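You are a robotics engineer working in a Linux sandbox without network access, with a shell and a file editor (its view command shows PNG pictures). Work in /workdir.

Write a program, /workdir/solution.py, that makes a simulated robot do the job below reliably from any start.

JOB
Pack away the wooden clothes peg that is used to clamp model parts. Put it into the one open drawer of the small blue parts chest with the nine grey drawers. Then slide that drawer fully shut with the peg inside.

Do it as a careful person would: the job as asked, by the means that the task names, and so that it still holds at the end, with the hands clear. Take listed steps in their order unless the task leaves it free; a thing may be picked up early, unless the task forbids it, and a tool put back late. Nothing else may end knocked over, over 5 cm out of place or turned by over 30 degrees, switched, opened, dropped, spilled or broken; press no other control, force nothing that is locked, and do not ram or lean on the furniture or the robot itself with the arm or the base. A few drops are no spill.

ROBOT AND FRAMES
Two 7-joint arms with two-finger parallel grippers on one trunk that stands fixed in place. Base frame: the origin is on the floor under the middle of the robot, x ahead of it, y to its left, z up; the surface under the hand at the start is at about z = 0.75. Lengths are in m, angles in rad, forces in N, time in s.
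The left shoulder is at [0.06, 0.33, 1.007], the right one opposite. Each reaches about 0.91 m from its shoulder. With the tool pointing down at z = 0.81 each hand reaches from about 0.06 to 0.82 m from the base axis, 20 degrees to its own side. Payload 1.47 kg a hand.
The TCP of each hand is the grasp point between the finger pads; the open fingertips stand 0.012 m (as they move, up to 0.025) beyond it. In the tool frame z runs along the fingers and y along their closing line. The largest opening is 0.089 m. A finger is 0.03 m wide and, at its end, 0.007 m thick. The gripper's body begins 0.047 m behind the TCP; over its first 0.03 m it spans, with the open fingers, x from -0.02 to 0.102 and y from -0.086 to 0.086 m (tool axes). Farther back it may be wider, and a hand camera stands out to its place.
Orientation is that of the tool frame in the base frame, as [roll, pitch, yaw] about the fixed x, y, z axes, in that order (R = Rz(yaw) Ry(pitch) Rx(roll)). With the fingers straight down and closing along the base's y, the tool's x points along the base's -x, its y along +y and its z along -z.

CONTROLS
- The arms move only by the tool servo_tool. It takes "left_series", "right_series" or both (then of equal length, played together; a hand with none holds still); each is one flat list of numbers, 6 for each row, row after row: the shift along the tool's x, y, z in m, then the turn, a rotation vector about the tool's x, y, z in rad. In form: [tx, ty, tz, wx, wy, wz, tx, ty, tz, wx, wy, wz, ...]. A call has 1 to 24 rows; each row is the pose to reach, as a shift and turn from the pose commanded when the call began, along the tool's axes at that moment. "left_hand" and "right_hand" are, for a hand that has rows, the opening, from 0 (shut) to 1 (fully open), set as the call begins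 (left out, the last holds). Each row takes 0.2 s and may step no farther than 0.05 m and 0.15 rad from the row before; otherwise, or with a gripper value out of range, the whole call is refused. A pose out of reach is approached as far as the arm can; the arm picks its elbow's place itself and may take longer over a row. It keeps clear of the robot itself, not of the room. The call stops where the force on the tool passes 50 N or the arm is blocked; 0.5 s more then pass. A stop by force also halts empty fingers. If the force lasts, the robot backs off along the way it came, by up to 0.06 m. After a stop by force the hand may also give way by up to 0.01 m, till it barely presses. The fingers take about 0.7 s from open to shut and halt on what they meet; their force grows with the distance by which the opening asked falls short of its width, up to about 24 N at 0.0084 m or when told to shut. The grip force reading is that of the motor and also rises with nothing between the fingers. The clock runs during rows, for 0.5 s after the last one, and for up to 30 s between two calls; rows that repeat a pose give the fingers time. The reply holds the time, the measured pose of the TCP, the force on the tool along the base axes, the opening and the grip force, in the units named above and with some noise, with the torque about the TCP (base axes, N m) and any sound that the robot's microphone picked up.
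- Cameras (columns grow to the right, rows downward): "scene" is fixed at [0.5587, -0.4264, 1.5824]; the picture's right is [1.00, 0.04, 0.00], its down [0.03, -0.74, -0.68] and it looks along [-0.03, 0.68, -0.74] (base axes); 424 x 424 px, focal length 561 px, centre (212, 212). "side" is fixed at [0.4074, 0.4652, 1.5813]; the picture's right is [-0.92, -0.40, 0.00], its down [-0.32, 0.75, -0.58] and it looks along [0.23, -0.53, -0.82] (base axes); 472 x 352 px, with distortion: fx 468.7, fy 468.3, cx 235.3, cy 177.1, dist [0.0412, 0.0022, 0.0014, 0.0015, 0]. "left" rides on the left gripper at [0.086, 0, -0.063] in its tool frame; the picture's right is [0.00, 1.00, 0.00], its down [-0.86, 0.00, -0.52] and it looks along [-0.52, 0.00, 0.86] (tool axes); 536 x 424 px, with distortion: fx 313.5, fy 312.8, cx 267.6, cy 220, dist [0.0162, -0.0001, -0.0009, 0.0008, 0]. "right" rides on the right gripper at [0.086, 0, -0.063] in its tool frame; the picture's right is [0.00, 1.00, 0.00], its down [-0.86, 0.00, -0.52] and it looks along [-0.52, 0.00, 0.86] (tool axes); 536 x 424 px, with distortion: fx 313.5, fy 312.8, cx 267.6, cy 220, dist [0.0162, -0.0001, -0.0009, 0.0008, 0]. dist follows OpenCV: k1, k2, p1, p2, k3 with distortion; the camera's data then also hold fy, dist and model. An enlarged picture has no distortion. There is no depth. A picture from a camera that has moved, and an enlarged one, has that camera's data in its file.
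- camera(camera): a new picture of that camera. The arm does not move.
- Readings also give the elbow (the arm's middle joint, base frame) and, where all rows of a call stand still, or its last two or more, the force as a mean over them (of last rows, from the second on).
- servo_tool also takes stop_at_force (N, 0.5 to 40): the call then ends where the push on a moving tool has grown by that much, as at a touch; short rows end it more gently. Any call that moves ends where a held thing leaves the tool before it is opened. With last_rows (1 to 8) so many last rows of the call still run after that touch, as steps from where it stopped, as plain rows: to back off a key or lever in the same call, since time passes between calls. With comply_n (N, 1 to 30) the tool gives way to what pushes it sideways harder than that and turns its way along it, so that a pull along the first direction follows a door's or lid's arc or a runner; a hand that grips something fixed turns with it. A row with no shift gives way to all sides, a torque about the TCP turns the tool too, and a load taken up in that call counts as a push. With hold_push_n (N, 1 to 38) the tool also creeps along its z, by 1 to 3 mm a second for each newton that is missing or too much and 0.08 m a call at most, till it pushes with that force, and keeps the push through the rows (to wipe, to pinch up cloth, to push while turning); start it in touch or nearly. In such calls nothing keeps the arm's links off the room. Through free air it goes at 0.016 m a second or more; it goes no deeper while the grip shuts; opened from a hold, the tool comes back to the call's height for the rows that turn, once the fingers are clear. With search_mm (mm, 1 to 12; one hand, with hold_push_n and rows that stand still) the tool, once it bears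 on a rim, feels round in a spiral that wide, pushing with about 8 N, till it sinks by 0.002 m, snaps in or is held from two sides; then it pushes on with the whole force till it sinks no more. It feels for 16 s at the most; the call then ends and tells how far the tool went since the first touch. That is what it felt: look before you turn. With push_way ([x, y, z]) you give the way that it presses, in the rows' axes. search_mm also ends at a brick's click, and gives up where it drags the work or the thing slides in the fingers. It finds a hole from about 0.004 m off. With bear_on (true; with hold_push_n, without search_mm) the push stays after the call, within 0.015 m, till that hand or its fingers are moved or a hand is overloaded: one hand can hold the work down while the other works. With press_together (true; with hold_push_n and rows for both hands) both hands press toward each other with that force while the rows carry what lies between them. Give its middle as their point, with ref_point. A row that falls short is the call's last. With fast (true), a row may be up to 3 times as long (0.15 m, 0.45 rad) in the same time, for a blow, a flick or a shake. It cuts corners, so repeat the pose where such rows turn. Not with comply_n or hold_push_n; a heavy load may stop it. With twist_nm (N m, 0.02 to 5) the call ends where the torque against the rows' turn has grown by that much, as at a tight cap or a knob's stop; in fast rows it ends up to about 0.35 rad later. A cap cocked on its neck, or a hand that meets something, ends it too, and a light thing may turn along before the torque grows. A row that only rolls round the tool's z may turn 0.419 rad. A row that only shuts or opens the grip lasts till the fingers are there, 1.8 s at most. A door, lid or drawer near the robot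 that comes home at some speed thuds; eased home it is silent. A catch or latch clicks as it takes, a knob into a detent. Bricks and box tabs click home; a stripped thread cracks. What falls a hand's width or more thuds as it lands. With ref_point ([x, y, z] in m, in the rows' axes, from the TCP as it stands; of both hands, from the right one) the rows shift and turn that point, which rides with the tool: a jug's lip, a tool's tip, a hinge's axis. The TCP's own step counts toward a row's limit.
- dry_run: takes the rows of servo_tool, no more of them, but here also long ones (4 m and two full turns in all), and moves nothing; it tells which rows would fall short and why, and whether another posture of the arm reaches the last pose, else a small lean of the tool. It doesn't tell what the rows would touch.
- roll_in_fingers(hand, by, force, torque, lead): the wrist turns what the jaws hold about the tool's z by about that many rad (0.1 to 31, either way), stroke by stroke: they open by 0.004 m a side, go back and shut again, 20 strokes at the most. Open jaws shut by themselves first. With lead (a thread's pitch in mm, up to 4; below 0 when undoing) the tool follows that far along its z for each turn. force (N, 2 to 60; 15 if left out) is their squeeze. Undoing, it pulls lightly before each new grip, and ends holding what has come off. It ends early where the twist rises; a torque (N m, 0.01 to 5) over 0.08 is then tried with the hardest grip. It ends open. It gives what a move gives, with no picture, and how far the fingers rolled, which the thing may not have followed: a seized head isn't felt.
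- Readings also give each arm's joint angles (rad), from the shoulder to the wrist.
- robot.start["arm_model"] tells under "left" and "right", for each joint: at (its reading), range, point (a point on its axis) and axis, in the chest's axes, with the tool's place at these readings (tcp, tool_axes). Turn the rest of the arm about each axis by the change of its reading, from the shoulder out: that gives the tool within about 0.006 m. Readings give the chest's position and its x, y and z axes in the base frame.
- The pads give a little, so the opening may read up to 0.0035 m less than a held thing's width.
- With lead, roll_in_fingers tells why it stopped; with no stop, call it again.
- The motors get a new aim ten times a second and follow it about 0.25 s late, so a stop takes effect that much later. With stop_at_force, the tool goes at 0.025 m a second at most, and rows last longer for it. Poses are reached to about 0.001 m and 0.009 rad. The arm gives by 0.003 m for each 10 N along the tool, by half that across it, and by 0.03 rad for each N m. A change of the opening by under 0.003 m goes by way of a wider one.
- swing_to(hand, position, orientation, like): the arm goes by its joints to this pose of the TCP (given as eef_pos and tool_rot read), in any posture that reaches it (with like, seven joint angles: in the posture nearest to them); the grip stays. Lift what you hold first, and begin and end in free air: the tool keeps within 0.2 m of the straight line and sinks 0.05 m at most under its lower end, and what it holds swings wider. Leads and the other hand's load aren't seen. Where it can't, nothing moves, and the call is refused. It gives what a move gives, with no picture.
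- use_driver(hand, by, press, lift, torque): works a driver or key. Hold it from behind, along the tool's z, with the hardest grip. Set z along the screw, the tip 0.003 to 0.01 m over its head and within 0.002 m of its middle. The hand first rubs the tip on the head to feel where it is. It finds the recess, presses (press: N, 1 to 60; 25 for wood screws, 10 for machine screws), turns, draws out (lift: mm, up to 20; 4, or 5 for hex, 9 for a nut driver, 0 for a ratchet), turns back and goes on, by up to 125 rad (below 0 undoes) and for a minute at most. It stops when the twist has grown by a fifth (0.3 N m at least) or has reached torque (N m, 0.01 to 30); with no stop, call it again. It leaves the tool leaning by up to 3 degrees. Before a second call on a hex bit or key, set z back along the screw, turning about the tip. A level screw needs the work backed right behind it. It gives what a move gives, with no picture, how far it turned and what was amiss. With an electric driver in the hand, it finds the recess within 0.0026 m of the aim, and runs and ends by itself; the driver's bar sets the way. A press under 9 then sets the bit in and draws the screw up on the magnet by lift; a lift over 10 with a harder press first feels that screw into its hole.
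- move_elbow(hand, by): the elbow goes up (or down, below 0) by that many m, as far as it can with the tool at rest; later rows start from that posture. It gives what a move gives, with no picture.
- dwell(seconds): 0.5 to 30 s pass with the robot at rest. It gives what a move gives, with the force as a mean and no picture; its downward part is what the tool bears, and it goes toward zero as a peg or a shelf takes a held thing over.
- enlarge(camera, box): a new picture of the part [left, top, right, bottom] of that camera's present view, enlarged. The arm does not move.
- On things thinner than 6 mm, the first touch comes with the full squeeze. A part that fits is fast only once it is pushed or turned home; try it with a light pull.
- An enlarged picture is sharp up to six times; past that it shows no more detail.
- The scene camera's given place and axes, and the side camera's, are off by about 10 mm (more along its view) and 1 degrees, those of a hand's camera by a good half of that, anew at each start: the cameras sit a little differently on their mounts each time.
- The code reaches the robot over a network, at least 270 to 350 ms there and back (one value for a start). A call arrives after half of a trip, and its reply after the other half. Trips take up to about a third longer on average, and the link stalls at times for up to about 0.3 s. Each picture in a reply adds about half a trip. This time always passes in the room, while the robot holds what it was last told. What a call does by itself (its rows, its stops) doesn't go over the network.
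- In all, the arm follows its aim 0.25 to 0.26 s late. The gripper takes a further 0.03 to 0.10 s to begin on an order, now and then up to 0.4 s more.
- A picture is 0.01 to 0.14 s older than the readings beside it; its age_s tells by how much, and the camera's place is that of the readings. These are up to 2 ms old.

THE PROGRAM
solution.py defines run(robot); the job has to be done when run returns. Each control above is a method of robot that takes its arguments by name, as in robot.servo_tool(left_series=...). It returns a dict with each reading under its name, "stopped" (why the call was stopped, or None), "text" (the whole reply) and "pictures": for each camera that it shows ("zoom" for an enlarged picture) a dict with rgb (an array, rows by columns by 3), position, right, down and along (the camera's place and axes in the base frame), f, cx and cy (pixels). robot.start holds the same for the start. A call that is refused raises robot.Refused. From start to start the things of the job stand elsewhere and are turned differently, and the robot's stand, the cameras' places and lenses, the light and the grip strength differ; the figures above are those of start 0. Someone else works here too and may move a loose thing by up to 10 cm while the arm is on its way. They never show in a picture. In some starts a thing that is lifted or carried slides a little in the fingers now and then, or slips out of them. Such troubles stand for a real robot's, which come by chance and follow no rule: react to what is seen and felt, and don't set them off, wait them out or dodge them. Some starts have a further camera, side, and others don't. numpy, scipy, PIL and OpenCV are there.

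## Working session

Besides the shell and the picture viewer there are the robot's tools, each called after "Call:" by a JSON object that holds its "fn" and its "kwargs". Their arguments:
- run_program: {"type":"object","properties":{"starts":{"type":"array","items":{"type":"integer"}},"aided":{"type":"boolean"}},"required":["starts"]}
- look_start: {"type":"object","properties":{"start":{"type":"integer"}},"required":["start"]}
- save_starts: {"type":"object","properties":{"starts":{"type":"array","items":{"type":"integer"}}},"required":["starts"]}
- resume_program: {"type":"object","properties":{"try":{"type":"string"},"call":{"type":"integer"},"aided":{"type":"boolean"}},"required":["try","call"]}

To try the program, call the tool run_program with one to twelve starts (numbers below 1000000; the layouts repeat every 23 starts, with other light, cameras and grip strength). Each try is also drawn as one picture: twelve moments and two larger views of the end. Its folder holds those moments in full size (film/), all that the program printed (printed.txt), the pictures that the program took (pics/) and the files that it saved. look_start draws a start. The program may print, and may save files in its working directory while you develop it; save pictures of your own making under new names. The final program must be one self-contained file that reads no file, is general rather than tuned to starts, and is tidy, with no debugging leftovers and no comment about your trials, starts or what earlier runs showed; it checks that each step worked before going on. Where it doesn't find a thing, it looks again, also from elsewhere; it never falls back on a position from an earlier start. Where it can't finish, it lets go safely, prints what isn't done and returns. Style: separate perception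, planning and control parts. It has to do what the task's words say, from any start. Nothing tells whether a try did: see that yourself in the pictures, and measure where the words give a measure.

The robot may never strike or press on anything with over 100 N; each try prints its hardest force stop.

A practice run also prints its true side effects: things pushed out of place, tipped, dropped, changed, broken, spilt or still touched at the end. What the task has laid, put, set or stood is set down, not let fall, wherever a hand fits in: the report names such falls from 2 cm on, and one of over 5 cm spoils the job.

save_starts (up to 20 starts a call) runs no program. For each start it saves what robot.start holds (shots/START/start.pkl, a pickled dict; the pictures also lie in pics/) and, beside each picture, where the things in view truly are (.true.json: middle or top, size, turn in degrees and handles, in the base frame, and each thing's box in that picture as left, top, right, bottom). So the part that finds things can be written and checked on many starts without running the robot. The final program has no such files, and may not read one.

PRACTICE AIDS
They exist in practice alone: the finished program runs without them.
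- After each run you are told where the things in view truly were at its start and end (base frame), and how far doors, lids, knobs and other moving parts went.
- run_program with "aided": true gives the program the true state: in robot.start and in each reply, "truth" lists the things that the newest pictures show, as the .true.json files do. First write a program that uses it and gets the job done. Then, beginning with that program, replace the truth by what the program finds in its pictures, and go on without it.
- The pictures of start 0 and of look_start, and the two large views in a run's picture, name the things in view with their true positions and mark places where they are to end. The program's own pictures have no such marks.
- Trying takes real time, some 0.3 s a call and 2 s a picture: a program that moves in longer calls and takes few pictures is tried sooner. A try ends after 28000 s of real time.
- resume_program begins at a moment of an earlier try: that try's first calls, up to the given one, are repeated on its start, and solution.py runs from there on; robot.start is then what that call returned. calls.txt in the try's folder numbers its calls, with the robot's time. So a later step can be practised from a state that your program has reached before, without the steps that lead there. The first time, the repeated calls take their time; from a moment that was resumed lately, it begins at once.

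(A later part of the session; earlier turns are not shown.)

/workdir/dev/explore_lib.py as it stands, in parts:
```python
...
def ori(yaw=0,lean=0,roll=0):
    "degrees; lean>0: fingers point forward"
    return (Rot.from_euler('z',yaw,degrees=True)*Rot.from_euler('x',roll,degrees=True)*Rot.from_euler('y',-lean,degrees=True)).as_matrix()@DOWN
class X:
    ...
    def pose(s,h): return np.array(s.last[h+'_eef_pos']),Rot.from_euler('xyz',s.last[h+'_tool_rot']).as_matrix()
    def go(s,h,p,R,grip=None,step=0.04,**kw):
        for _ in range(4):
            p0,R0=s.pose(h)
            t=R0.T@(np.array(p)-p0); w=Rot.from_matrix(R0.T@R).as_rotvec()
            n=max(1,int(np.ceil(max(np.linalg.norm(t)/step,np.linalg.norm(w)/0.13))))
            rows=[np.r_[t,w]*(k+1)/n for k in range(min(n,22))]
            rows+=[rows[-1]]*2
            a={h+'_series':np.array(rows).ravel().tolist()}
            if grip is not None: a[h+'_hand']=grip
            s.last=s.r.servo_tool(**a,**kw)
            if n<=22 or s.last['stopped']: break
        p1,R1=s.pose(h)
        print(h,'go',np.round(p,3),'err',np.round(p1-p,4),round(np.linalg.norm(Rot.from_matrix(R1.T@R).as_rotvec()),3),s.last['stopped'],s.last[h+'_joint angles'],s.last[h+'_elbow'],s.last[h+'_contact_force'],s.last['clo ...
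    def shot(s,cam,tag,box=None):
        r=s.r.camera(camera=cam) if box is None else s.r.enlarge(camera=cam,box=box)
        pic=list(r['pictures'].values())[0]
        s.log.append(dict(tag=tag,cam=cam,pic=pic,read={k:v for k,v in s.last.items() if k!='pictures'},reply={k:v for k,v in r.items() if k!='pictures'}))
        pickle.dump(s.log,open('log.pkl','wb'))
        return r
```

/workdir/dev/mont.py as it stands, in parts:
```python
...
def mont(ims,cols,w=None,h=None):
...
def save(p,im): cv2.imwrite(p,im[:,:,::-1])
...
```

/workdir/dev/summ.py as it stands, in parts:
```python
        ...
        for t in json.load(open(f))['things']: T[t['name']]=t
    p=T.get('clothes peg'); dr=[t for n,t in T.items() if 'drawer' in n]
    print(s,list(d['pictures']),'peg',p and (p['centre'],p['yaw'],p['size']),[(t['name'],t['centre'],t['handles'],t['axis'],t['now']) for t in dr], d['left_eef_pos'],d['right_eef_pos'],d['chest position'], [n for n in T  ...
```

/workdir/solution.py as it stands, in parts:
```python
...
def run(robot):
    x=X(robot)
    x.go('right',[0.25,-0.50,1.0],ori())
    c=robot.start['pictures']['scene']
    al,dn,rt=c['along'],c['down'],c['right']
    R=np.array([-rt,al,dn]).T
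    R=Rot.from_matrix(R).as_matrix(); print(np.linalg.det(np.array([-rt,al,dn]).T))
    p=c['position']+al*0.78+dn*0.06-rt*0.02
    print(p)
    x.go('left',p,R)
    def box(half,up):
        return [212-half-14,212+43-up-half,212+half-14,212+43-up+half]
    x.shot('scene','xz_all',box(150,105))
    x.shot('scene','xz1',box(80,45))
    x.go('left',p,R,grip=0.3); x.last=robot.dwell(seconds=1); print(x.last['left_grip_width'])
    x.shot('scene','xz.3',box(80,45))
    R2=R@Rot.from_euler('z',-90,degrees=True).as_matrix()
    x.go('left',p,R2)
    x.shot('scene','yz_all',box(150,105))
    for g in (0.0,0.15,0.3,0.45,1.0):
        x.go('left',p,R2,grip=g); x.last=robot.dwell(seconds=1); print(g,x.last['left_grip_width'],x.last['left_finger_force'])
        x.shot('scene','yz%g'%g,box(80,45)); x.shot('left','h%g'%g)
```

View /workdir/dev/a.png

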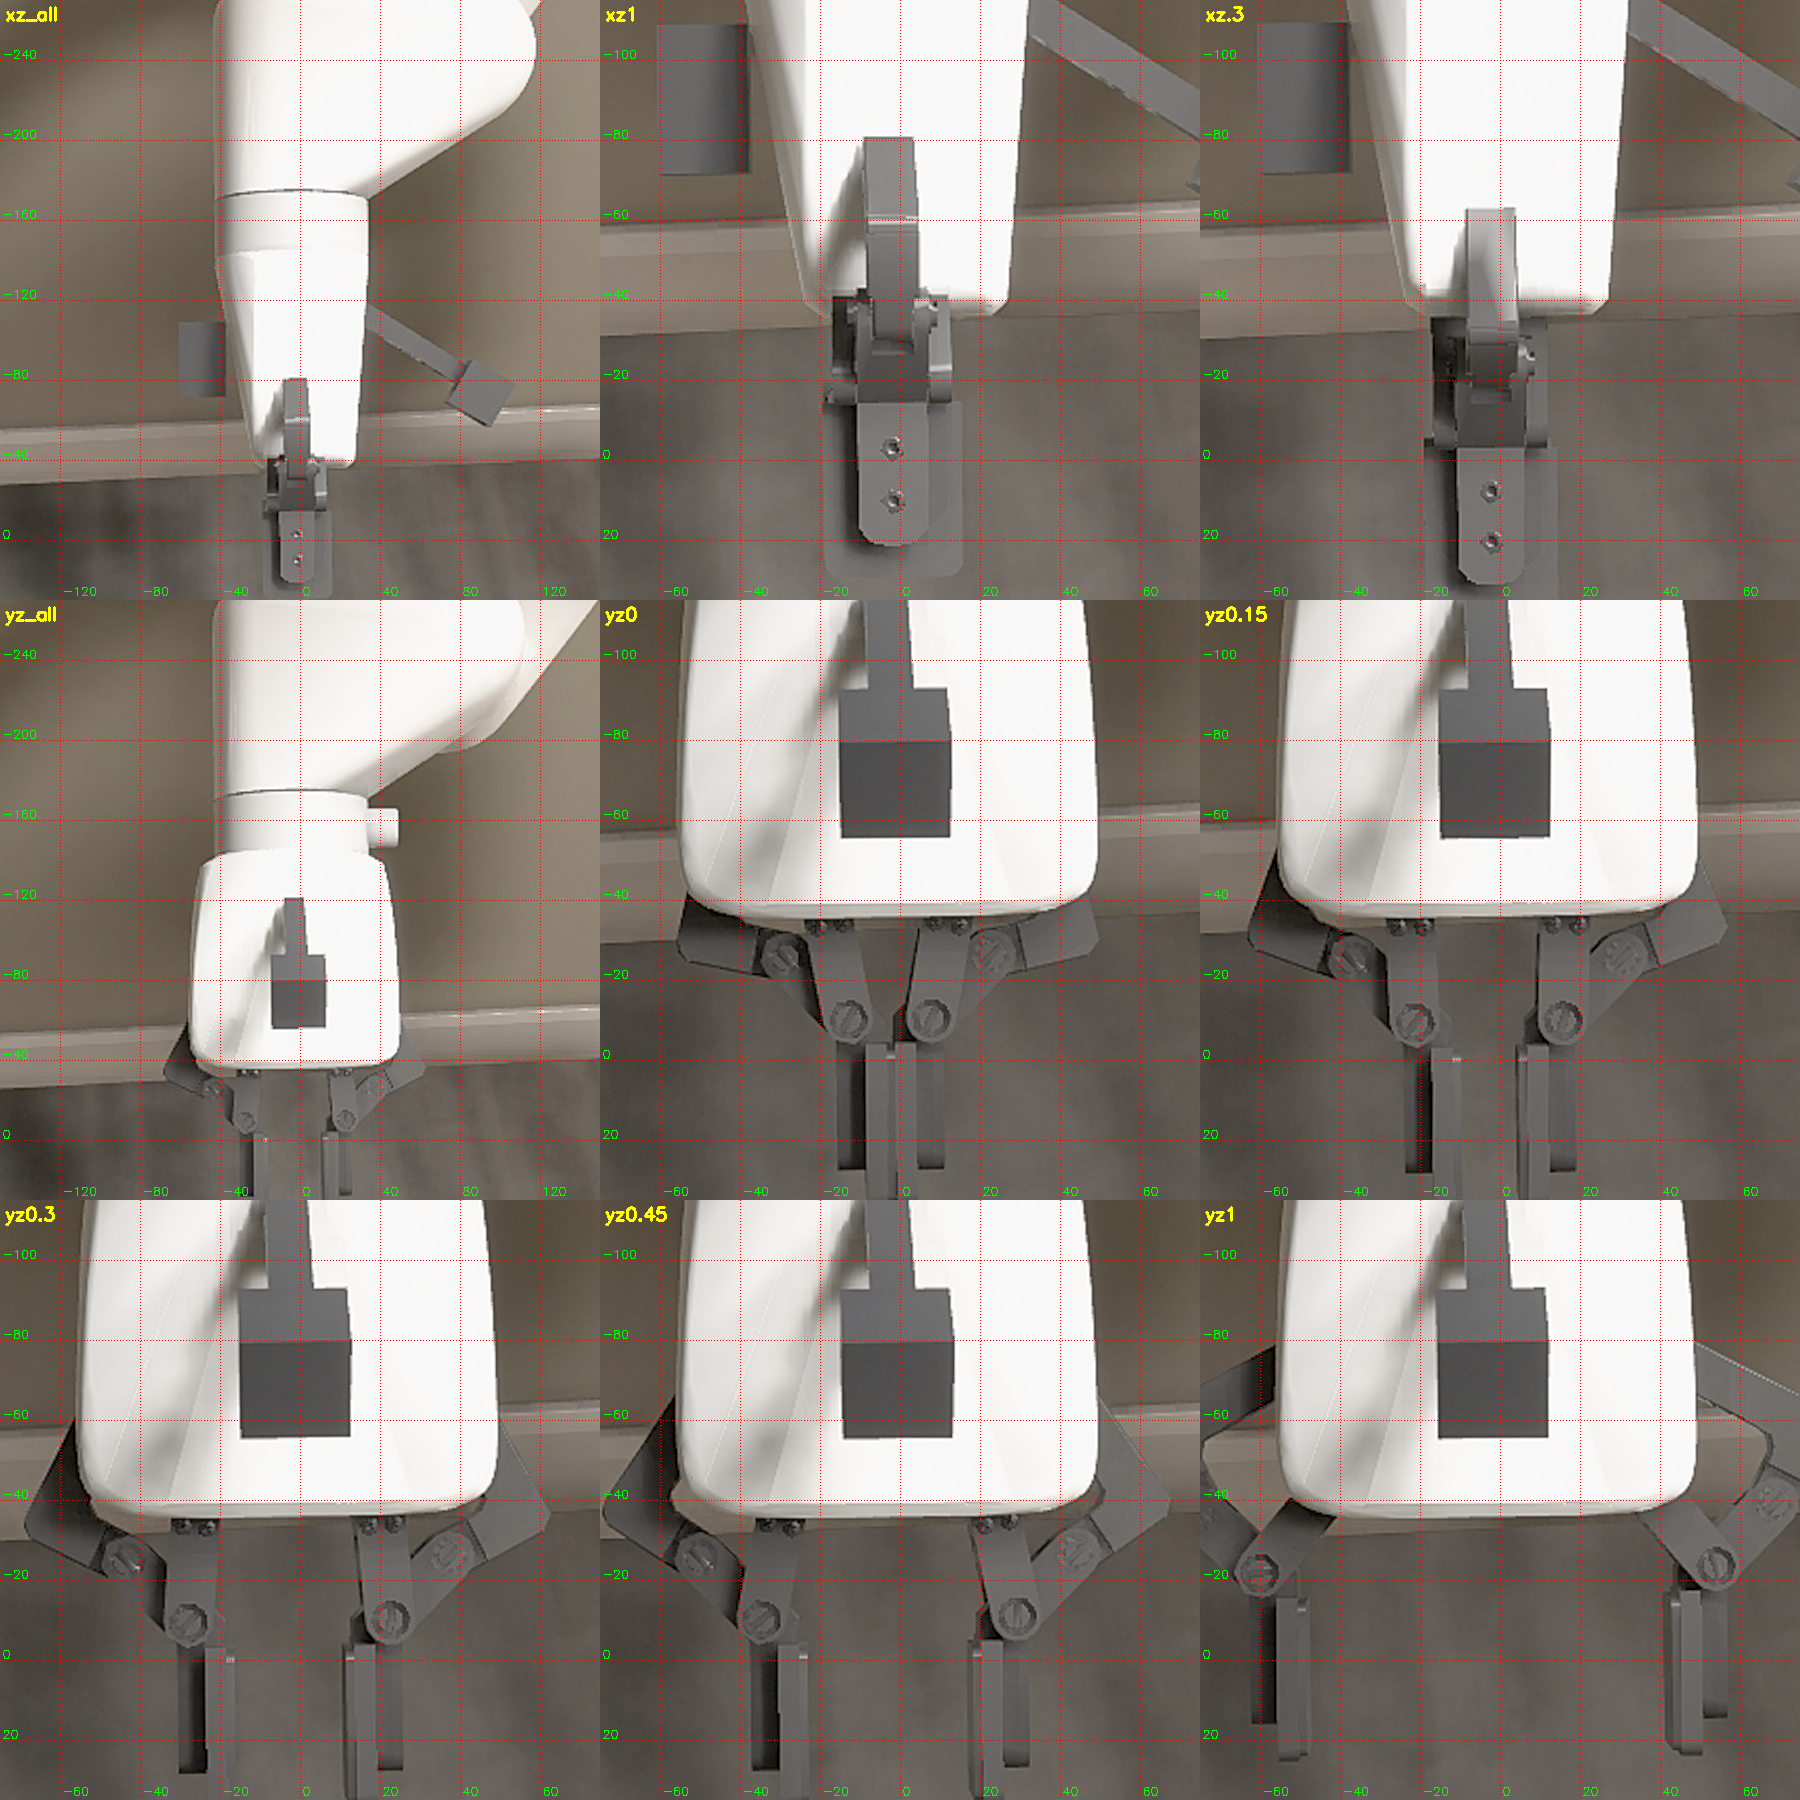

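View /workdir/dev/b.png

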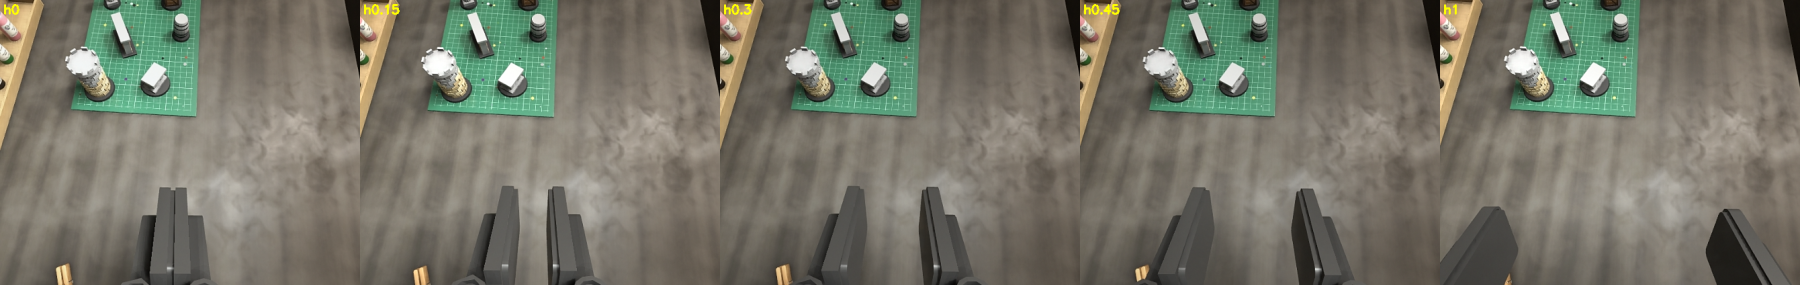

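```bash
cd /workdir; cat > dev/geo.py <<'E'
import numpy as np, cv2, pickle
from scipy.spatial.transform import Rotation as Rot
from scipy.optimize import least_squares
class Cam:
    def __init__(s,p,m=np.zeros(6)):
        s.rgb=p['rgb']; R=Rot.from_matrix(np.array([p['right'],p['down'],p['along']]).T).as_matrix()
        s.c=np.array(p['position'])+R@m[:3]; s.R=R@Rot.from_rotvec(m[3:]).as_matrix()
        s.K=np.array([[p['f'],0,p['cx']-.5],[0,p.get('fy',p['f']),p['cy']-.5],[0,0,1]]); s.d=np.array(p.get('dist',np.zeros(5)),float)
    def proj(s,P):
        q=(np.asarray(P,float)-s.c)@s.R; x=q[...,0]/q[...,2]; y=q[...,1]/q[...,2]
        k1,k2,p1,p2,k3=s.d; r=x*x+y*y; g=1+r*(k1+r*(k2+r*k3))
        return np.stack([(x*g+2*p1*x*y+p2*(r+2*x*x))*s.K[0,0]+s.K[0,2],(y*g+p1*(r+2*y*y)+2*p2*x*y)*s.K[1,1]+s.K[1,2]],-1)
    def ray(s,uv):
        n=cv2.undistortPoints(np.asarray(uv,float).reshape(-1,1,2),s.K,s.d).reshape(-1,2)
        d=np.c_[n,np.ones(len(n))]@s.R.T
        return d/np.linalg.norm(d,axis=1)[:,None]
    def hit(s,uv,ax,val):
        d=s.ray(uv); return s.c+d*((val-s.c[ax])/d[:,ax])[:,None]
def rect(c,o,a,b,na,nb,res):
    A,B=np.meshgrid(np.arange(na)*res,np.arange(nb)*res)
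    uv=c.proj(np.array(o)+A[...,None]*np.array(a)+B[...,None]*np.array(b)).astype('f4')
    return cv2.remap(c.rgb,uv[...,0],uv[...,1],cv2.INTER_CUBIC)
E
cat > dev/t.py <<'E'
import sys; sys.path.insert(0,'dev')
from geo import *; from mont import *
L=[l for l in pickle.load(open('runs/003_start0/log.pkl','rb')) if l['cam']=='left']
sift=cv2.SIFT_create(contrastThreshold=0.01)
F=[sift.detectAndCompute(cv2.cvtColor(l['pic']['rgb'],cv2.COLOR_RGB2GRAY),None) for l in L]
M=[]
for i in range(len(L)):
  for j in range(i):
    if F[i][1] is None or F[j][1] is None: continue
    mm=[a for a,b in cv2.BFMatcher().knnMatch(F[i][1],F[j][1],2) if a.distance<0.7*b.distance] if False else [a for a,b in cv2.BFMatcher().knnMatch(F[i][1],F[j][1],k=2) if a.distance<0.75*b.distance]
    if len(mm)<5 or np.linalg.norm(L[i]['pic']['position']-L[j]['pic']['position'])<0.01: continue
    a=np.array([F[i][0][m.queryIdx].pt for m in mm])-.25;b=np.array([F[j][0][m.trainIdx].pt for m in mm])-.25
    k=np.linalg.norm(a-b,axis=1)>6
    M.append((i,j,a[k],b[k]))
def res(m):
    C=[Cam(l['pic'],m) for l in L];o=[]
    for i,j,a,b in M:
        if not len(a): o.append(np.zeros(0)); continue
        ra,rb=C[i].ray(a),C[j].ray(b);t=C[j].c-C[i].c;t/=np.linalg.norm(t)
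        na,nb=np.cross(t,ra),np.cross(t,rb)
        o.append((na*rb).sum(1)/np.sqrt((na**2).sum(1)+(nb**2).sum(1))*313)
    return o
m=np.zeros(6)
for th in (12,4,1.5,1):
    keep=np.abs(np.concatenate(res(m)))<th
    r=least_squares(lambda m:np.concatenate(res(m))[keep],m,loss='cauchy',f_scale=th/4); m=r.x
    print(keep.sum(),len(keep),m[:3]*1000,np.degrees(m[3:]),np.median(np.abs(r.fun)),np.sqrt(np.diag(np.linalg.inv(r.jac.T@r.jac)))*.3*1000)
np.save('dev/m0.npy',m)
for l in L:
    r=l['read'];T=np.array(r['left_eef_pos']);R=Rot.from_euler('xyz',r['left_tool_rot']).as_matrix();p=l['pic']
    print(l['tag'],(R.T@(p['position']-T)).round(4),(R.T@p['along']).round(4),(R.T@p['right']).round(4))
ims=[]
for k in (4,3):
    c=Cam(L[k]['pic'],m)
    im=rect(c,[0.799,0.285,0.92],[0,-1,0],[0,0,-1],1120,720,0.00025)
    for y in np.arange(0.02,0.2701,0.01): u=int(round((0.285-y)*4000)); im[::4,u]=(255,0,0); cv2.putText(im,'%d'%round(y*1000),(u-12,715),0,0.4,(0,255,0))
    for z in np.arange(0.75,0.9101,0.01): v=int(round((0.92-z)*4000)); im[v,::4]=(255,0,0); cv2.putText(im,'%d'%round(z*1000),(2,v),0,0.4,(0,255,0))
    ims.append(im)
save('dev/a.png',mont(ims,1))
E
python3 dev/t.py
```

```text
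1139 1846 [ 1.88144828 -1.32440606 13.34451227] [-0.05747042  0.64989607 -0.82475679] 0.3418005433149256 [0.13886443 0.09783978 0.09511408 0.3127756  0.2576599  0.1538229 ]
974 1846 [ 1.84007439 -1.43202307 14.32609099] [-0.0288034   0.71545009 -0.84148033] 0.20418955971429564 [0.16123992 0.12173061 0.10469695 0.34947871 0.30509637 0.17617437]
882 1846 [ 1.59520435 -1.65506586 14.46042088] [-0.06484959  0.7434805  -0.84394802] 0.17707228276797132 [0.21226434 0.13758358 0.13132832 0.4404257  0.39566777 0.23046814]
846 1846 [ 1.50631278 -1.68002887 14.43269854] [-0.06727402  0.75671625 -0.84268668] 0.1676056996818794 [0.25054494 0.1480526  0.15438482 0.51403791 0.45846035 0.26760329]
a [ 0.0865 -0.0001 -0.0636] [-5.165e-01  2.000e-04  8.563e-01] [-4.e-04  1.e+00 -4.e-04]
a_zoom [ 0.0865  0.     -0.0636] [-5.166e-01  1.000e-04  8.562e-01] [-3.e-04  1.e+00 -2.e-04]
v0 [ 0.0863  0.0001 -0.0638] [-0.5164 -0.0014  0.8563] [-5.0e-04  1.0e+00  1.3e-03]
v1 [ 0.0865 -0.0002 -0.0637] [-5.179e-01  4.000e-04  8.554e-01] [ 0.e+00  1.e+00 -4.e-04]
v2 [ 0.086   0.0001 -0.0639] [-5.174e-01  3.000e-04  8.556e-01] [-6.e-04  1.e+00 -8.e-04]
v3 [ 0.0866  0.0001 -0.0634] [-5.168e-01 -5.000e-04  8.562e-01] [3.e-04 1.e+00 7.e-04]
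v4 [ 0.0863  0.0003 -0.0641] [-5.164e-01 -3.000e-04  8.563e-01] [-1.000e-03  9.999e-01 -1.000e-04]
v5 [ 0.0858  0.0002 -0.0636] [-0.5158 -0.0024  0.8567] [-0.0011  1.      0.0022]
v6 [ 0.0859  0.0002 -0.0638] [-0.5176 -0.0017  0.8557] [-0.     1.     0.002]
```

View /workdir/dev/a.png

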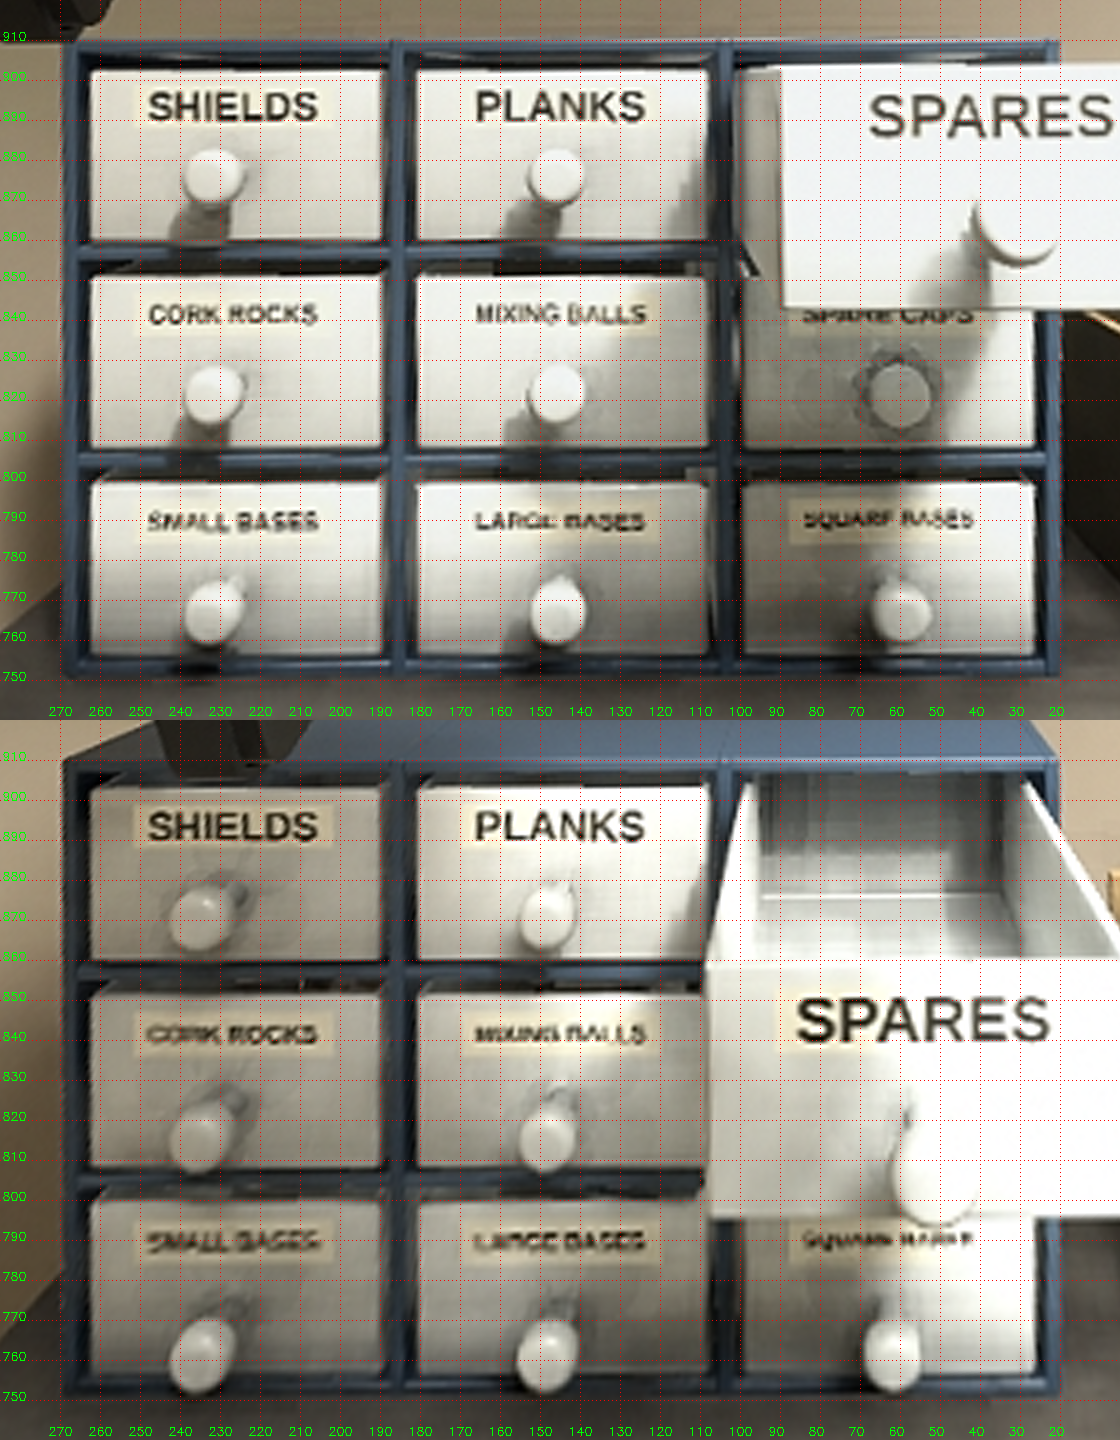

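```bash
cd /workdir; cat > dev/t.py <<'E'
import sys; sys.path.insert(0,'dev')
from geo import *; from mont import *
L=pickle.load(open('runs/003_start0/log.pkl','rb')); m=np.load('dev/m0.npy')
D={l['tag']:l for l in L}
c6=Cam(D['v6']['pic'],m); c5=Cam(D['v5']['pic'],m)
def tri(cs,uvs):
    A=np.zeros((3,3));b=np.zeros(3)
    for c,uv in zip(cs,uvs):
        d=c.ray([uv])[0];P=np.eye(3)-np.outer(d,d);A+=P;b+=P@c.c
    x=np.linalg.solve(A,b); return x.round(3),[(c.proj(x)-uv).round(1) for c,uv in zip(cs,uvs)]
print(c6.rgb[195:230,100,0]); print(c5.rgb[370:404,250,0])
print(c6.hit([[100,223]],2,1.21),c5.hit([[250,397]],2,1.21))
print(c6.hit([[100,202]],2,1.19),c5.hit([[250,380]],2,1.19))
print('end',c6.hit([[488,207]],2,1.19),'wall',c6.hit([[100,140]],2,1.19))
ca=Cam(D['a']['pic'],m); print('table edge',ca.hit([[504,2],[432,218]],2,.75),'wall',ca.hit([[480,205],[535,60]],2,0))
S={s:pickle.load(open(f'shots/{s}/start.pkl','rb')) for s in (6,9,28,25)}
save('dev/a.png',mont([lab(S[s]['pictures']['side']['rgb'],s) for s in S],2,708,528))
c=Cam(D['scz']['pic'])
im=rect(c,[0.66,0.13,0.903],[1,0,0],[0,-1,0],640,480,0.00025)
c=Cam(D['sdz']['pic'])
im2=rect(c,[0.66,0.13,0.903],[1,0,0],[0,-1,0],640,480,0.00025)
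for i in (im,im2): i[::40,::4]=(255,0,0); i[::4,::40]=(255,0,0)
save('dev/b.png',mont([im,im2],2))
E
python3 dev/t.py
```

```text
[137 137 138 139 132 154 180 186 185 183 179 176 174 173 170 167 164 163
 163 161 157 156 154 153 145 216 236 231 232 232 233 233 233 233 233]
[135 135 135 136 133 135 135 154 182 198 195 194 194 190 188 184 181 179
 177 175 173 172 172 170 174 171 170 188 200 199 201 205 207 210]
[[ 0.70348806 -0.04926962  1.21      ]] [[0.71053961 0.09076608 1.21      ]]
[[ 0.70631266 -0.0463531   1.19      ]] [[0.70697191 0.09077272 1.19      ]]
end [[0.7130604  0.31060211 1.19      ]] wall [[ 0.95256958 -0.16251906  1.19      ]]
table edge [[0.34741873 0.29800426 0.75      ]
 [0.55597037 0.30069806 0.75      ]] wall [[0.93637442 0.9360499  0.        ]
 [0.43950869 0.91327511 0.        ]]
```

View /workdir/dev/a.png

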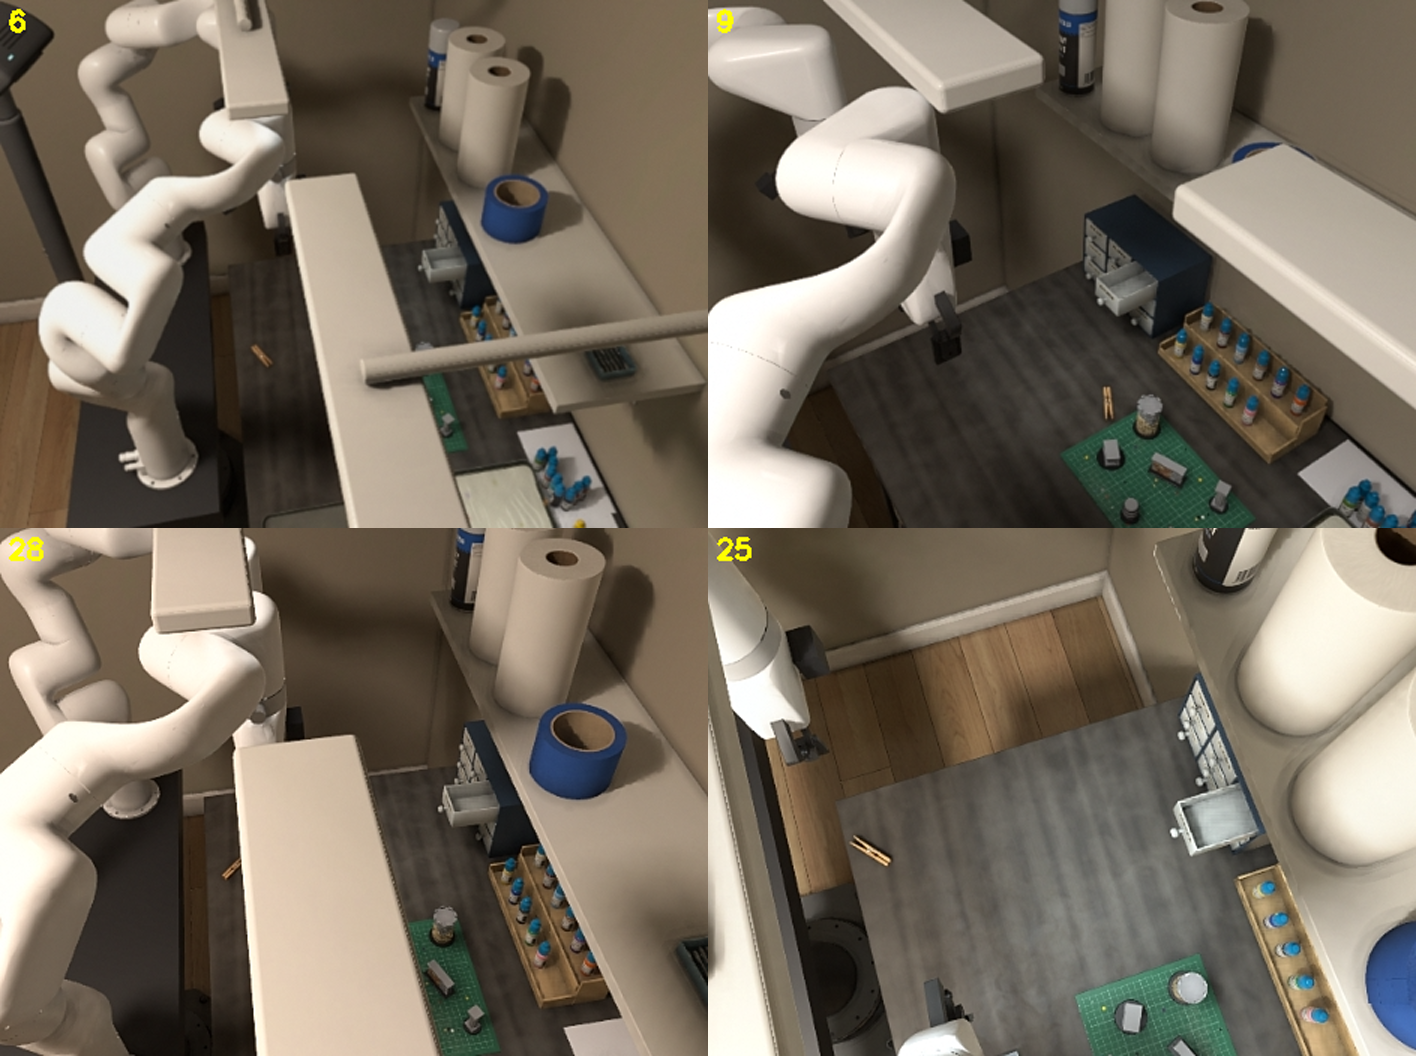

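View /workdir/dev/b.png

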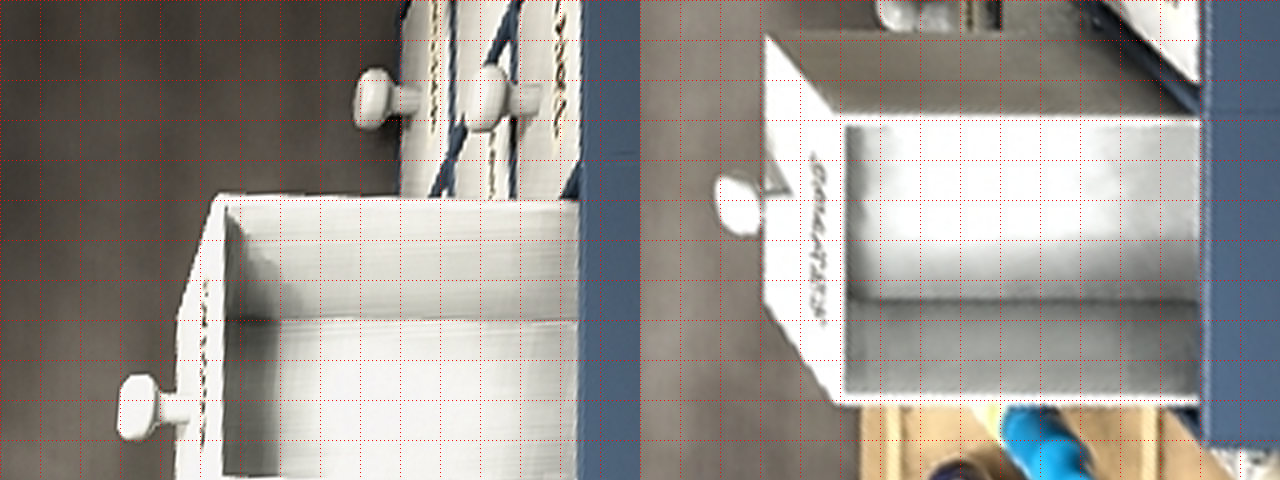

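```bash
cd /workdir; cat > dev/exp2.py <<'E'
import time
def truth(x,name):
    r=x.shot(x.h,name); T={t['name']:t for t in r['truth']}
    if 'clothes peg' not in T or 'spares drawer' not in T:
        r=x.r.camera(camera='scene'); T.update({t['name']:t for t in r['truth']})
    p=T.get('clothes peg')
    if p:
        P,R=x.pose(x.h)
        print('   ',name,'t',x.last['clock'],p['centre'],p['yaw'],p['tilt'],'in tool',(R.T@(np.array(p['centre'])-P)).round(4),'w',x.last[x.h+'_grip_width'],x.last[x.h+'_finger_force'])
    else: print('   ',name,'peg unseen')
    return T
def creep(x,d,dist,step,force):
    P,R=x.pose(x.h); n=int(np.ceil(dist/step))
    rows=[np.r_[R.T@np.array(d)*dist*(k+1)/n,0,0,0] for k in range(n)]
    x.last=x.r.servo_tool(**{x.h+'_series':np.ravel(rows).tolist()},stop_at_force=force)
    print('   creep',(x.pose(x.h)[0]-P).round(4),x.last['stopped'],x.last[x.h+'_contact_force'],[k for k in x.last if 'sound' in k or 'heard' in k])
def grip(x,g):
    x.last=x.r.servo_tool(**{x.h+'_series':[0]*30,x.h+'_hand':g})
def tcp(pt,R,z):
    p=np.r_[pt[:2],0]-R@[0.012,0,0.021]; p[2]=z-min((R@[s*0.016,0,0.025])[2] for s in (1,-1)); return p
def run(robot):
    x=X(robot); T={t['name']:t for t in robot.start['truth']}
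    dr=np.array(T['spares drawer']['centre']); peg=T['clothes peg']
    yaw=(peg['yaw']+90)%180-90
    h=x.h='left' if yaw>0 else 'right'; o='right' if h=='left' else 'left'; sg=1 if h=='left' else -1
    x.go(o,[0.3,-sg*0.42,1.05],ori())
    x.go(h,[peg['centre'][0]+0.03,peg['centre'][1],0.95] if peg['centre'][0]<0.55 else [0.55,0,0.95],ori(),grip=1)
    truth(x,'over')
    for k in range(4):
        peg=truth(x,'find').get('clothes peg',peg)
        yaw=(sg*peg['yaw']+20)%180-20; R=ori(sg*yaw,30)
        x.go(h,tcp(peg['centre'],R,0.85),R,grip=0.4)
        x.go(h,tcp(peg['centre'],R,0.79),R)
        p2=truth(x,'pre')['clothes peg']
        if np.linalg.norm(np.subtract(p2['centre'],peg['centre']))>0.003: print('MOVED'); x.go(h,tcp(peg['centre'],R,0.85),R); continue
        x.go(h,tcp(peg['centre'],R,0.757),R)
        creep(x,[0,0,-1],0.012,0.001,2.5)
        P,_=x.pose(h); print('   touch z',(P[2]-tcp(peg['centre'],R,0.75)[2]).round(4))
        x.go(h,P+[0,0,0.001],R)
        grip(x,0); truth(x,'gripped')
        x.go(h,tcp(peg['centre'],R,0.86),R,step=0.02); truth(x,'lifted')
        if x.last[h+'_grip_width']<0.006: continue
        R=ori(0,30); c=np.array([dr[0]-0.0155,dr[1]])
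        x.go(h,tcp(c-[0.2,0],R,0.925),R,step=0.03); truth(x,'staged')
        if x.last[h+'_grip_width']<0.006 or x.last['stopped']: continue
        x.go(h,tcp(c,R,0.92),R,step=0.02); x.go(h,tcp(c,R,0.92),R); truth(x,'above')
        if x.last[h+'_grip_width']<0.006: 
            x.go(h,tcp(c-[0.2,0],R,0.925),R); continue
        creep(x,[0,0,-1],0.05,0.004,2.5); truth(x,'in')
        creep(x,[0,0,-1],0.014,0.001,2.5); truth(x,'down')
        P,_=x.pose(h); print('   touch z',(P[2]-tcp(c,R,0.863)[2]).round(4))
        grip(x,0.25); truth(x,'open')
        x.go(h,tcp(c,R,0.925),R,step=0.01); truth(x,'out')
        x.go(h,tcp(c-[0.12,0],R,0.93),R); truth(x,'back')
        R=ori(0,45); f=np.array([dr[0]-0.062,dr[1],0.88])-R@[-0.016,0,0.025]
        x.go(h,f-[0.04,0,0],R,grip=0.34); x.go(h,f-[0.01,0,0],R)
        creep(x,[1,0,0],0.09,0.005,6); creep(x,[1,0,0],0.018,0.001,5); print(x.last['text'][-300:]); print('   end x',(x.pose(h)[0]-f).round(4))
        x.go(h,f-[0.05,0,0],R); T=truth(x,'shut'); print(T['spares drawer'])
        break
E
cat dev/explore_lib.py dev/exp2.py > solution.py; sed -i "s/^        print(h,'go'.*/        if s.last['stopped'] or np.abs(p1-p).max()>0.004: print(h,'go',np.round(p,3),'err',np.round(p1-p,4),s.last['stopped'],s.last[h+'_joint angles'],s.last['clock'])/" solution.py
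```

```text
(no output)
```

Call:
{"fn": "run_program", "kwargs": {"starts": [7,13], "aided": true}}

```text
start 7: the program ran to its end; ended at 75 s after 46 calls; force stops 0; side effects: none; picture: runs/006_start7/film.png
truly, at the start (base frame, m): clothes peg middle [0.501, 0.062, 0.755], turned -106.0 degrees; spares drawer middle [0.821, 0.013, 0.873], slid to 0.09 (shut 0.0, open 0.09)
truly, at the end (base frame, m): clothes peg middle [0.901, 0.012, 0.868], turned -178.0 degrees; spares drawer middle [0.916, 0.012, 0.873], slid to -0.0 (shut 0.0, open 0.09); bottle cap middle [0.863, -0.097, 0.814], turned -74.0 degrees; model tower middle [0.705, -0.195, 0.788], turned -90.0 degrees; sun yellow paint bottle middle [0.863, -0.097, 0.79], turned -74.0 degrees; spare caps drawer middle [0.916, 0.012, 0.821], slid to 0.0 (shut 0.0, open 0.09); planks drawer middle [0.914, 0.094, 0.873], slid to 0.0 (shut 0.0, open 0.09); bottle cap middle [0.863, -0.144, 0.814], turned -71.0 degrees; mixing balls drawer middle [0.914, 0.094, 0.821], slid to 0.0 (shut 0.0, open 0.09); square bases drawer middle [0.916, 0.012, 0.769], slid to 0.0 (shut 0.0, open 0.09); deep blue paint bottle middle [0.863, -0.144, 0.79], turned -71.0 degrees; model altar middle [0.615, -0.21, 0.766], turned -118.0 degrees; bottle cap middle [0.923, -0.096, 0.854], turned -82.0 degrees; small parts chest middle [0.919, 0.094, 0.83], turned -88.0 degrees; large bases drawer middle [0.914, 0.094, 0.769], slid to 0.0 (shut 0.0, open 0.09); bone white paint bottle middle [0.923, -0.096, 0.83], turned -82.0 degrees
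truly, parts that move: spares drawer slides from 0 (shut) to 90 (open) mm: 90 at the start, -0 to 90 on the way, -0 at the end; planks drawer slides from 0 (shut) to 90 (open) mm: 0 at the start, 0 to 0 on the way, 0 at the end; mixing balls drawer slides from 0 (shut) to 90 (open) mm: 0 at the start, 0 to 0 on the way, 0 at the end; shields drawer slides from 0 (shut) to 90 (open) mm: 0 at the start, 0 to 0 on the way, 0 at the end; spare caps drawer slides from 0 (shut) to 90 (open) mm: 0 at the start, 0 to 0 on the way, 0 at the end; cork rocks drawer slides from 0 (shut) to 90 (open) mm: 0 at the start, 0 to 0 on the way, 0 at the end; large bases drawer slides from 0 (shut) to 90 (open) mm: 0 at the start, 0 to 0 on the way, 0 at the end; square bases drawer slides from 0 (shut) to 90 (open) mm: 0 at the start, 0 to 0 on the way, 0 at the end
.0 0 in tool [ 0.0248 -0.0195  0.1411] w 0.0001 22.6
    find t 21.7 [0.534, 0.104, 0.755] -111.0 0 in tool [ 0.0248 -0.0195  0.1411] w 0.0001 22.6
    pre t 25.8 [0.534, 0.104, 0.755] -111.0 0 in tool [ 0.0332 -0.0005  0.0567] w 0.036 0.0
   creep [-0.0002 -0.0007 -0.0085] stopped in row 11 (left hand): the force on the tool changed by as much as was asked; the commanded pose now lies on the row's line, as far along as the tool got [-0.6, -1.3, 0.7] []
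   touch z -0.001
    gripped t 34.1 [0.535, 0.103, 0.755] -111.0 0 in tool [ 0.0127 -0.0004  0.0213] w 0.0124 27.8
    lifted t 37.0 [0.534, 0.103, 0.865] -111.0 0 in tool [0.0127 0.0001 0.0213] w 0.0124 28.0
    staged t 40.6 [0.606, 0.015, 0.93] -180.0 0 in tool [ 0.012  -0.0004  0.021 ] w 0.0124 28.3
    above t 45.7 [0.804, 0.013, 0.925] -180.0 0 in tool [0.0125 0.0001 0.0213] w 0.0124 27.3
   creep [ 0.0005  0.0006 -0.0511] None [-0.7, 0.7, -1.7] []
    in t 49.6 [0.805, 0.014, 0.875] -180.0 0 in tool [0.0117 0.0006 0.0205] w 0.0124 27.6
   creep [ 0.0006 -0.0002 -0.006 ] stopped in row 10 (left hand): the force on the tool changed by as much as was asked; the commanded pose now lies on the row's line, as far along as the tool got [0.7, 0.2, -0.1] []
    down t 52.9 [0.805, 0.013, 0.868] -180.0 0 in tool [ 0.0127 -0.0002  0.0211] w 0.0124 27.6
   touch z -0.0001
    open t 55.5 [0.806, 0.013, 0.868] -180.0 0 in tool [ 0.0119 -0.0003  0.0214] w 0.022 0.1
    out t 58.6 [0.806, 0.013, 0.868] -180.0 0 in tool [0.042  0.0014 0.0749] w 0.022 0.1
    back t 60.9 [0.806, 0.013, 0.868] -180.0 0 in tool [-0.0605 -0.0004  0.1418] w 0.022 0.1
   creep [ 0.0928 -0.0005  0.0001] None [-0.4, 0.1, 1.0] []
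   creep [ 0.0129 -0.0018 -0.0008] stopped in row 15 (left hand): the force on the tool changed by as much as was asked; the commanded pose now lies on the row's line, as far along as the tool got [0.5, 0.4, 0.4] []
t the tool's z of: [0.873, -6.109]
chest position: [0.0002, 0.0001, 1.007]
chest axes: [[1.0, 0.0, 0.0], [0.0, 1.0, 0.0], [0.0, 0.0, 1.0]]
stopped in row 15 (left hand): the force on the tool changed by as much as was asked; the commanded pose now lies on the row's line, as far along as the tool got
   end x [ 0.0965 -0.0006 -0.0005]
    shut t 74.8 [0.901, 0.012, 0.868] -178.0 0 in tool [-0.1429 -0.0008  0.1687] w 0.0301 0.1
{'name': 'spares drawer', 'centre': [0.916, 0.012, 0.873], 'handles': [[0.841, 0.01, 0.876]], 'moves': 'slides', 'axis': [-1.0, -0.03, 0.0], 'now': -0.0, 'shut_open': [0.0, 0.09]}

start 13: the program ran to its end; ended at 89 s after 52 calls; force stops 0; side effects: none; picture: runs/006_start13/film.png
truly, at the start (base frame, m): clothes peg middle [0.447, -0.022, 0.755], turned -65.0 degrees; spares drawer middle [0.771, 0.013, 0.873], slid to 0.09 (shut 0.0, open 0.09); masking tape middle [0.786, -0.233, 1.222], turned -94.0 degrees; masking tape middle [0.786, -0.233, 1.247], turned -94.0 degrees; model altar middle [0.565, -0.21, 0.766], turned -118.0 degrees; masking tape middle [0.786, -0.233, 1.272], turned -95.0 degrees; spray can middle [0.766, 0.209, 1.299], turned -102.0 degrees
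truly, at the end (base frame, m): clothes peg middle [0.887, -0.003, 0.868], turned 0.0 degrees; spares drawer middle [0.868, 0.013, 0.873], slid to -0.0 (shut 0.0, open 0.09); bottle cap middle [0.813, -0.097, 0.814], turned -74.0 degrees; model tower middle [0.655, -0.195, 0.788], turned -90.0 degrees; mixing ball tin middle [0.842, 0.095, 0.819], turned -90.0 degrees; sun yellow paint bottle middle [0.813, -0.097, 0.79], turned -74.0 degrees; planks drawer middle [0.86, 0.095, 0.873], slid to 0.0059 (shut 0.0, open 0.09); spare caps drawer middle [0.866, 0.013, 0.821], slid to 0.0014 (shut 0.0, open 0.09); bottle cap middle [0.813, -0.144, 0.814], turned -71.0 degrees; mixing balls drawer middle [0.865, 0.095, 0.821], slid to 0.0014 (shut 0.0, open 0.09); model altar middle [0.565, -0.21, 0.766], turned -118.0 degrees; model plank middle [0.877, 0.093, 0.864], turned -90.0 degrees; deep blue paint bottle middle [0.813, -0.144, 0.79], turned -71.0 degrees; square bases drawer middle [0.868, 0.013, 0.769], slid to 0.0 (shut 0.0, open 0.09); bottle cap middle [0.873, -0.096, 0.854], turned -82.0 degrees; small parts chest middle [0.871, 0.095, 0.83], turned -89.0 degrees
truly, parts that move: spares drawer slides from 0 (shut) to 90 (open) mm: 90 at the start, -0 to 90 on the way, -0 at the end; spare caps drawer slides from 0 (shut) to 90 (open) mm: 0 at the start, 0 to 1.4 on the way, 1.4 at the end; planks drawer slides from 0 (shut) to 90 (open) mm: 0 at the start, 0 to 5.9 on the way, 5.9 at the end; mixing balls drawer slides from 0 (shut) to 90 (open) mm: 0 at the start, 0 to 1.4 on the way, 1.4 at the end; square bases drawer slides from 0 (shut) to 90 (open) mm: -0 at the start, -0 to -0 on the way, 0 at the end; shields drawer slides from 0 (shut) to 90 (open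) mm: 0 at the start, 0 to 5.8 on the way, 5.8 at the end; large bases drawer slides from 0 (shut) to 90 (open) mm: 0 at the start, 0 to 0 on the way, 0 at the end
2.4 [0.723, -0.002, 0.755] 14.0 0 in tool [ 0.1257 -0.0167  0.1532] w 0.0 23.1
    find t 35.2 [0.723, -0.002, 0.755] 14.0 0 in tool [-0.0451 -0.0141  0.2563] w 0.0 23.0
    pre t 39.6 [0.723, -0.002, 0.755] 14.0 0 in tool [0.0297 0.0004 0.0566] w 0.0359 0.1
   creep [ 0.0013  0.0013 -0.0066] stopped in row 11 (right hand): the force on the tool changed by as much as was asked; the commanded pose now lies on the row's line, as far along as the tool got [1.0, 0.7, 1.5] []
   touch z -0.0006
    gripped t 48.7 [0.722, -0.001, 0.755] 14.0 0 in tool [0.0147 0.0004 0.0202] w 0.0121 27.7
    lifted t 51.7 [0.721, -0.002, 0.864] 14.0 0 in tool [0.0145 0.0001 0.0204] w 0.0121 28.2
    staged t 54.9 [0.552, 0.011, 0.93] 0.0 2 in tool [ 0.0144 -0.0001  0.0203] w 0.0121 28.1
    above t 60.5 [0.752, 0.014, 0.924] 0.0 2 in tool [0.0155 0.0004 0.0203] w 0.0121 28.5
   creep [ 0.0003  0.0013 -0.0185] stopped in row 7 (right hand): the force on the tool changed by as much as was asked; the commanded pose now lies on the row's line, as far along as the tool got [-0.3, 0.4, 0.0] []
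    in t 63.2 [0.752, 0.015, 0.905] 0.0 3 in tool [0.016  0.0001 0.0206] w 0.0121 28.3
   creep [ 0.0002  0.0001 -0.0005] stopped in row 4 (right hand): the force on the tool changed by as much as was asked; the commanded pose now lies on the row's line, as far along as the tool got [-0.5, 0.5, -0.2] []
    down t 65.6 [0.752, 0.015, 0.905] 0.0 3 in tool [0.0159 0.     0.02  ] w 0.0121 28.1
   touch z 0.0376
    open t 68.3 [0.769, 0.015, 0.868] 0.0 0 in tool [0.0198 0.0004 0.0609] w 0.0217 0.0
    out t 70.7 [0.769, 0.015, 0.868] 0.0 0 in tool [0.0306 0.0017 0.0817] w 0.0217 0.0
    back t 73.1 [0.769, 0.015, 0.868] 0.0 0 in tool [-0.0701  0.0024  0.147 ] w 0.0217 0.1
   creep [ 0.0901 -0.0008 -0.0001] None [-0.5, -0.1, -0.3] []
   creep [ 0.0187 -0.0005  0.0006] None [-0.9, -0.3, -0.9] ['heard']
ce: 0.1
right_joint angles: [0.682, 0.888, -0.304, 1.293, -0.483, 0.333, -2.168]
right_elbow: [0.2733, -0.1786, 1.1517]
right joints allow a turn about the tool's z of: [6.109, -1.047]
chest position: [-0.0001, -0.0, 1.0071]
chest axes: [[1.0, 0.0, 0.0], [0.0, 1.0, 0.0], [0.0, 0.0, 1.0]]
heard: thud
   end x [ 0.0986 -0.0002  0.0003]
    shut t 87.9 [0.887, -0.003, 0.868] 0.0 0 in tool [-0.1702 -0.0153  0.1963] w 0.0301 0.1
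{'name': 'spares drawer', 'centre': [0.868, 0.013, 0.873], 'handles': [[0.793, 0.012, 0.876]], 'moves': 'slides', 'axis': [-1.0, -0.02, 0.0], 'now': -0.0, 'shut_open': [0.0, 0.09]}
```

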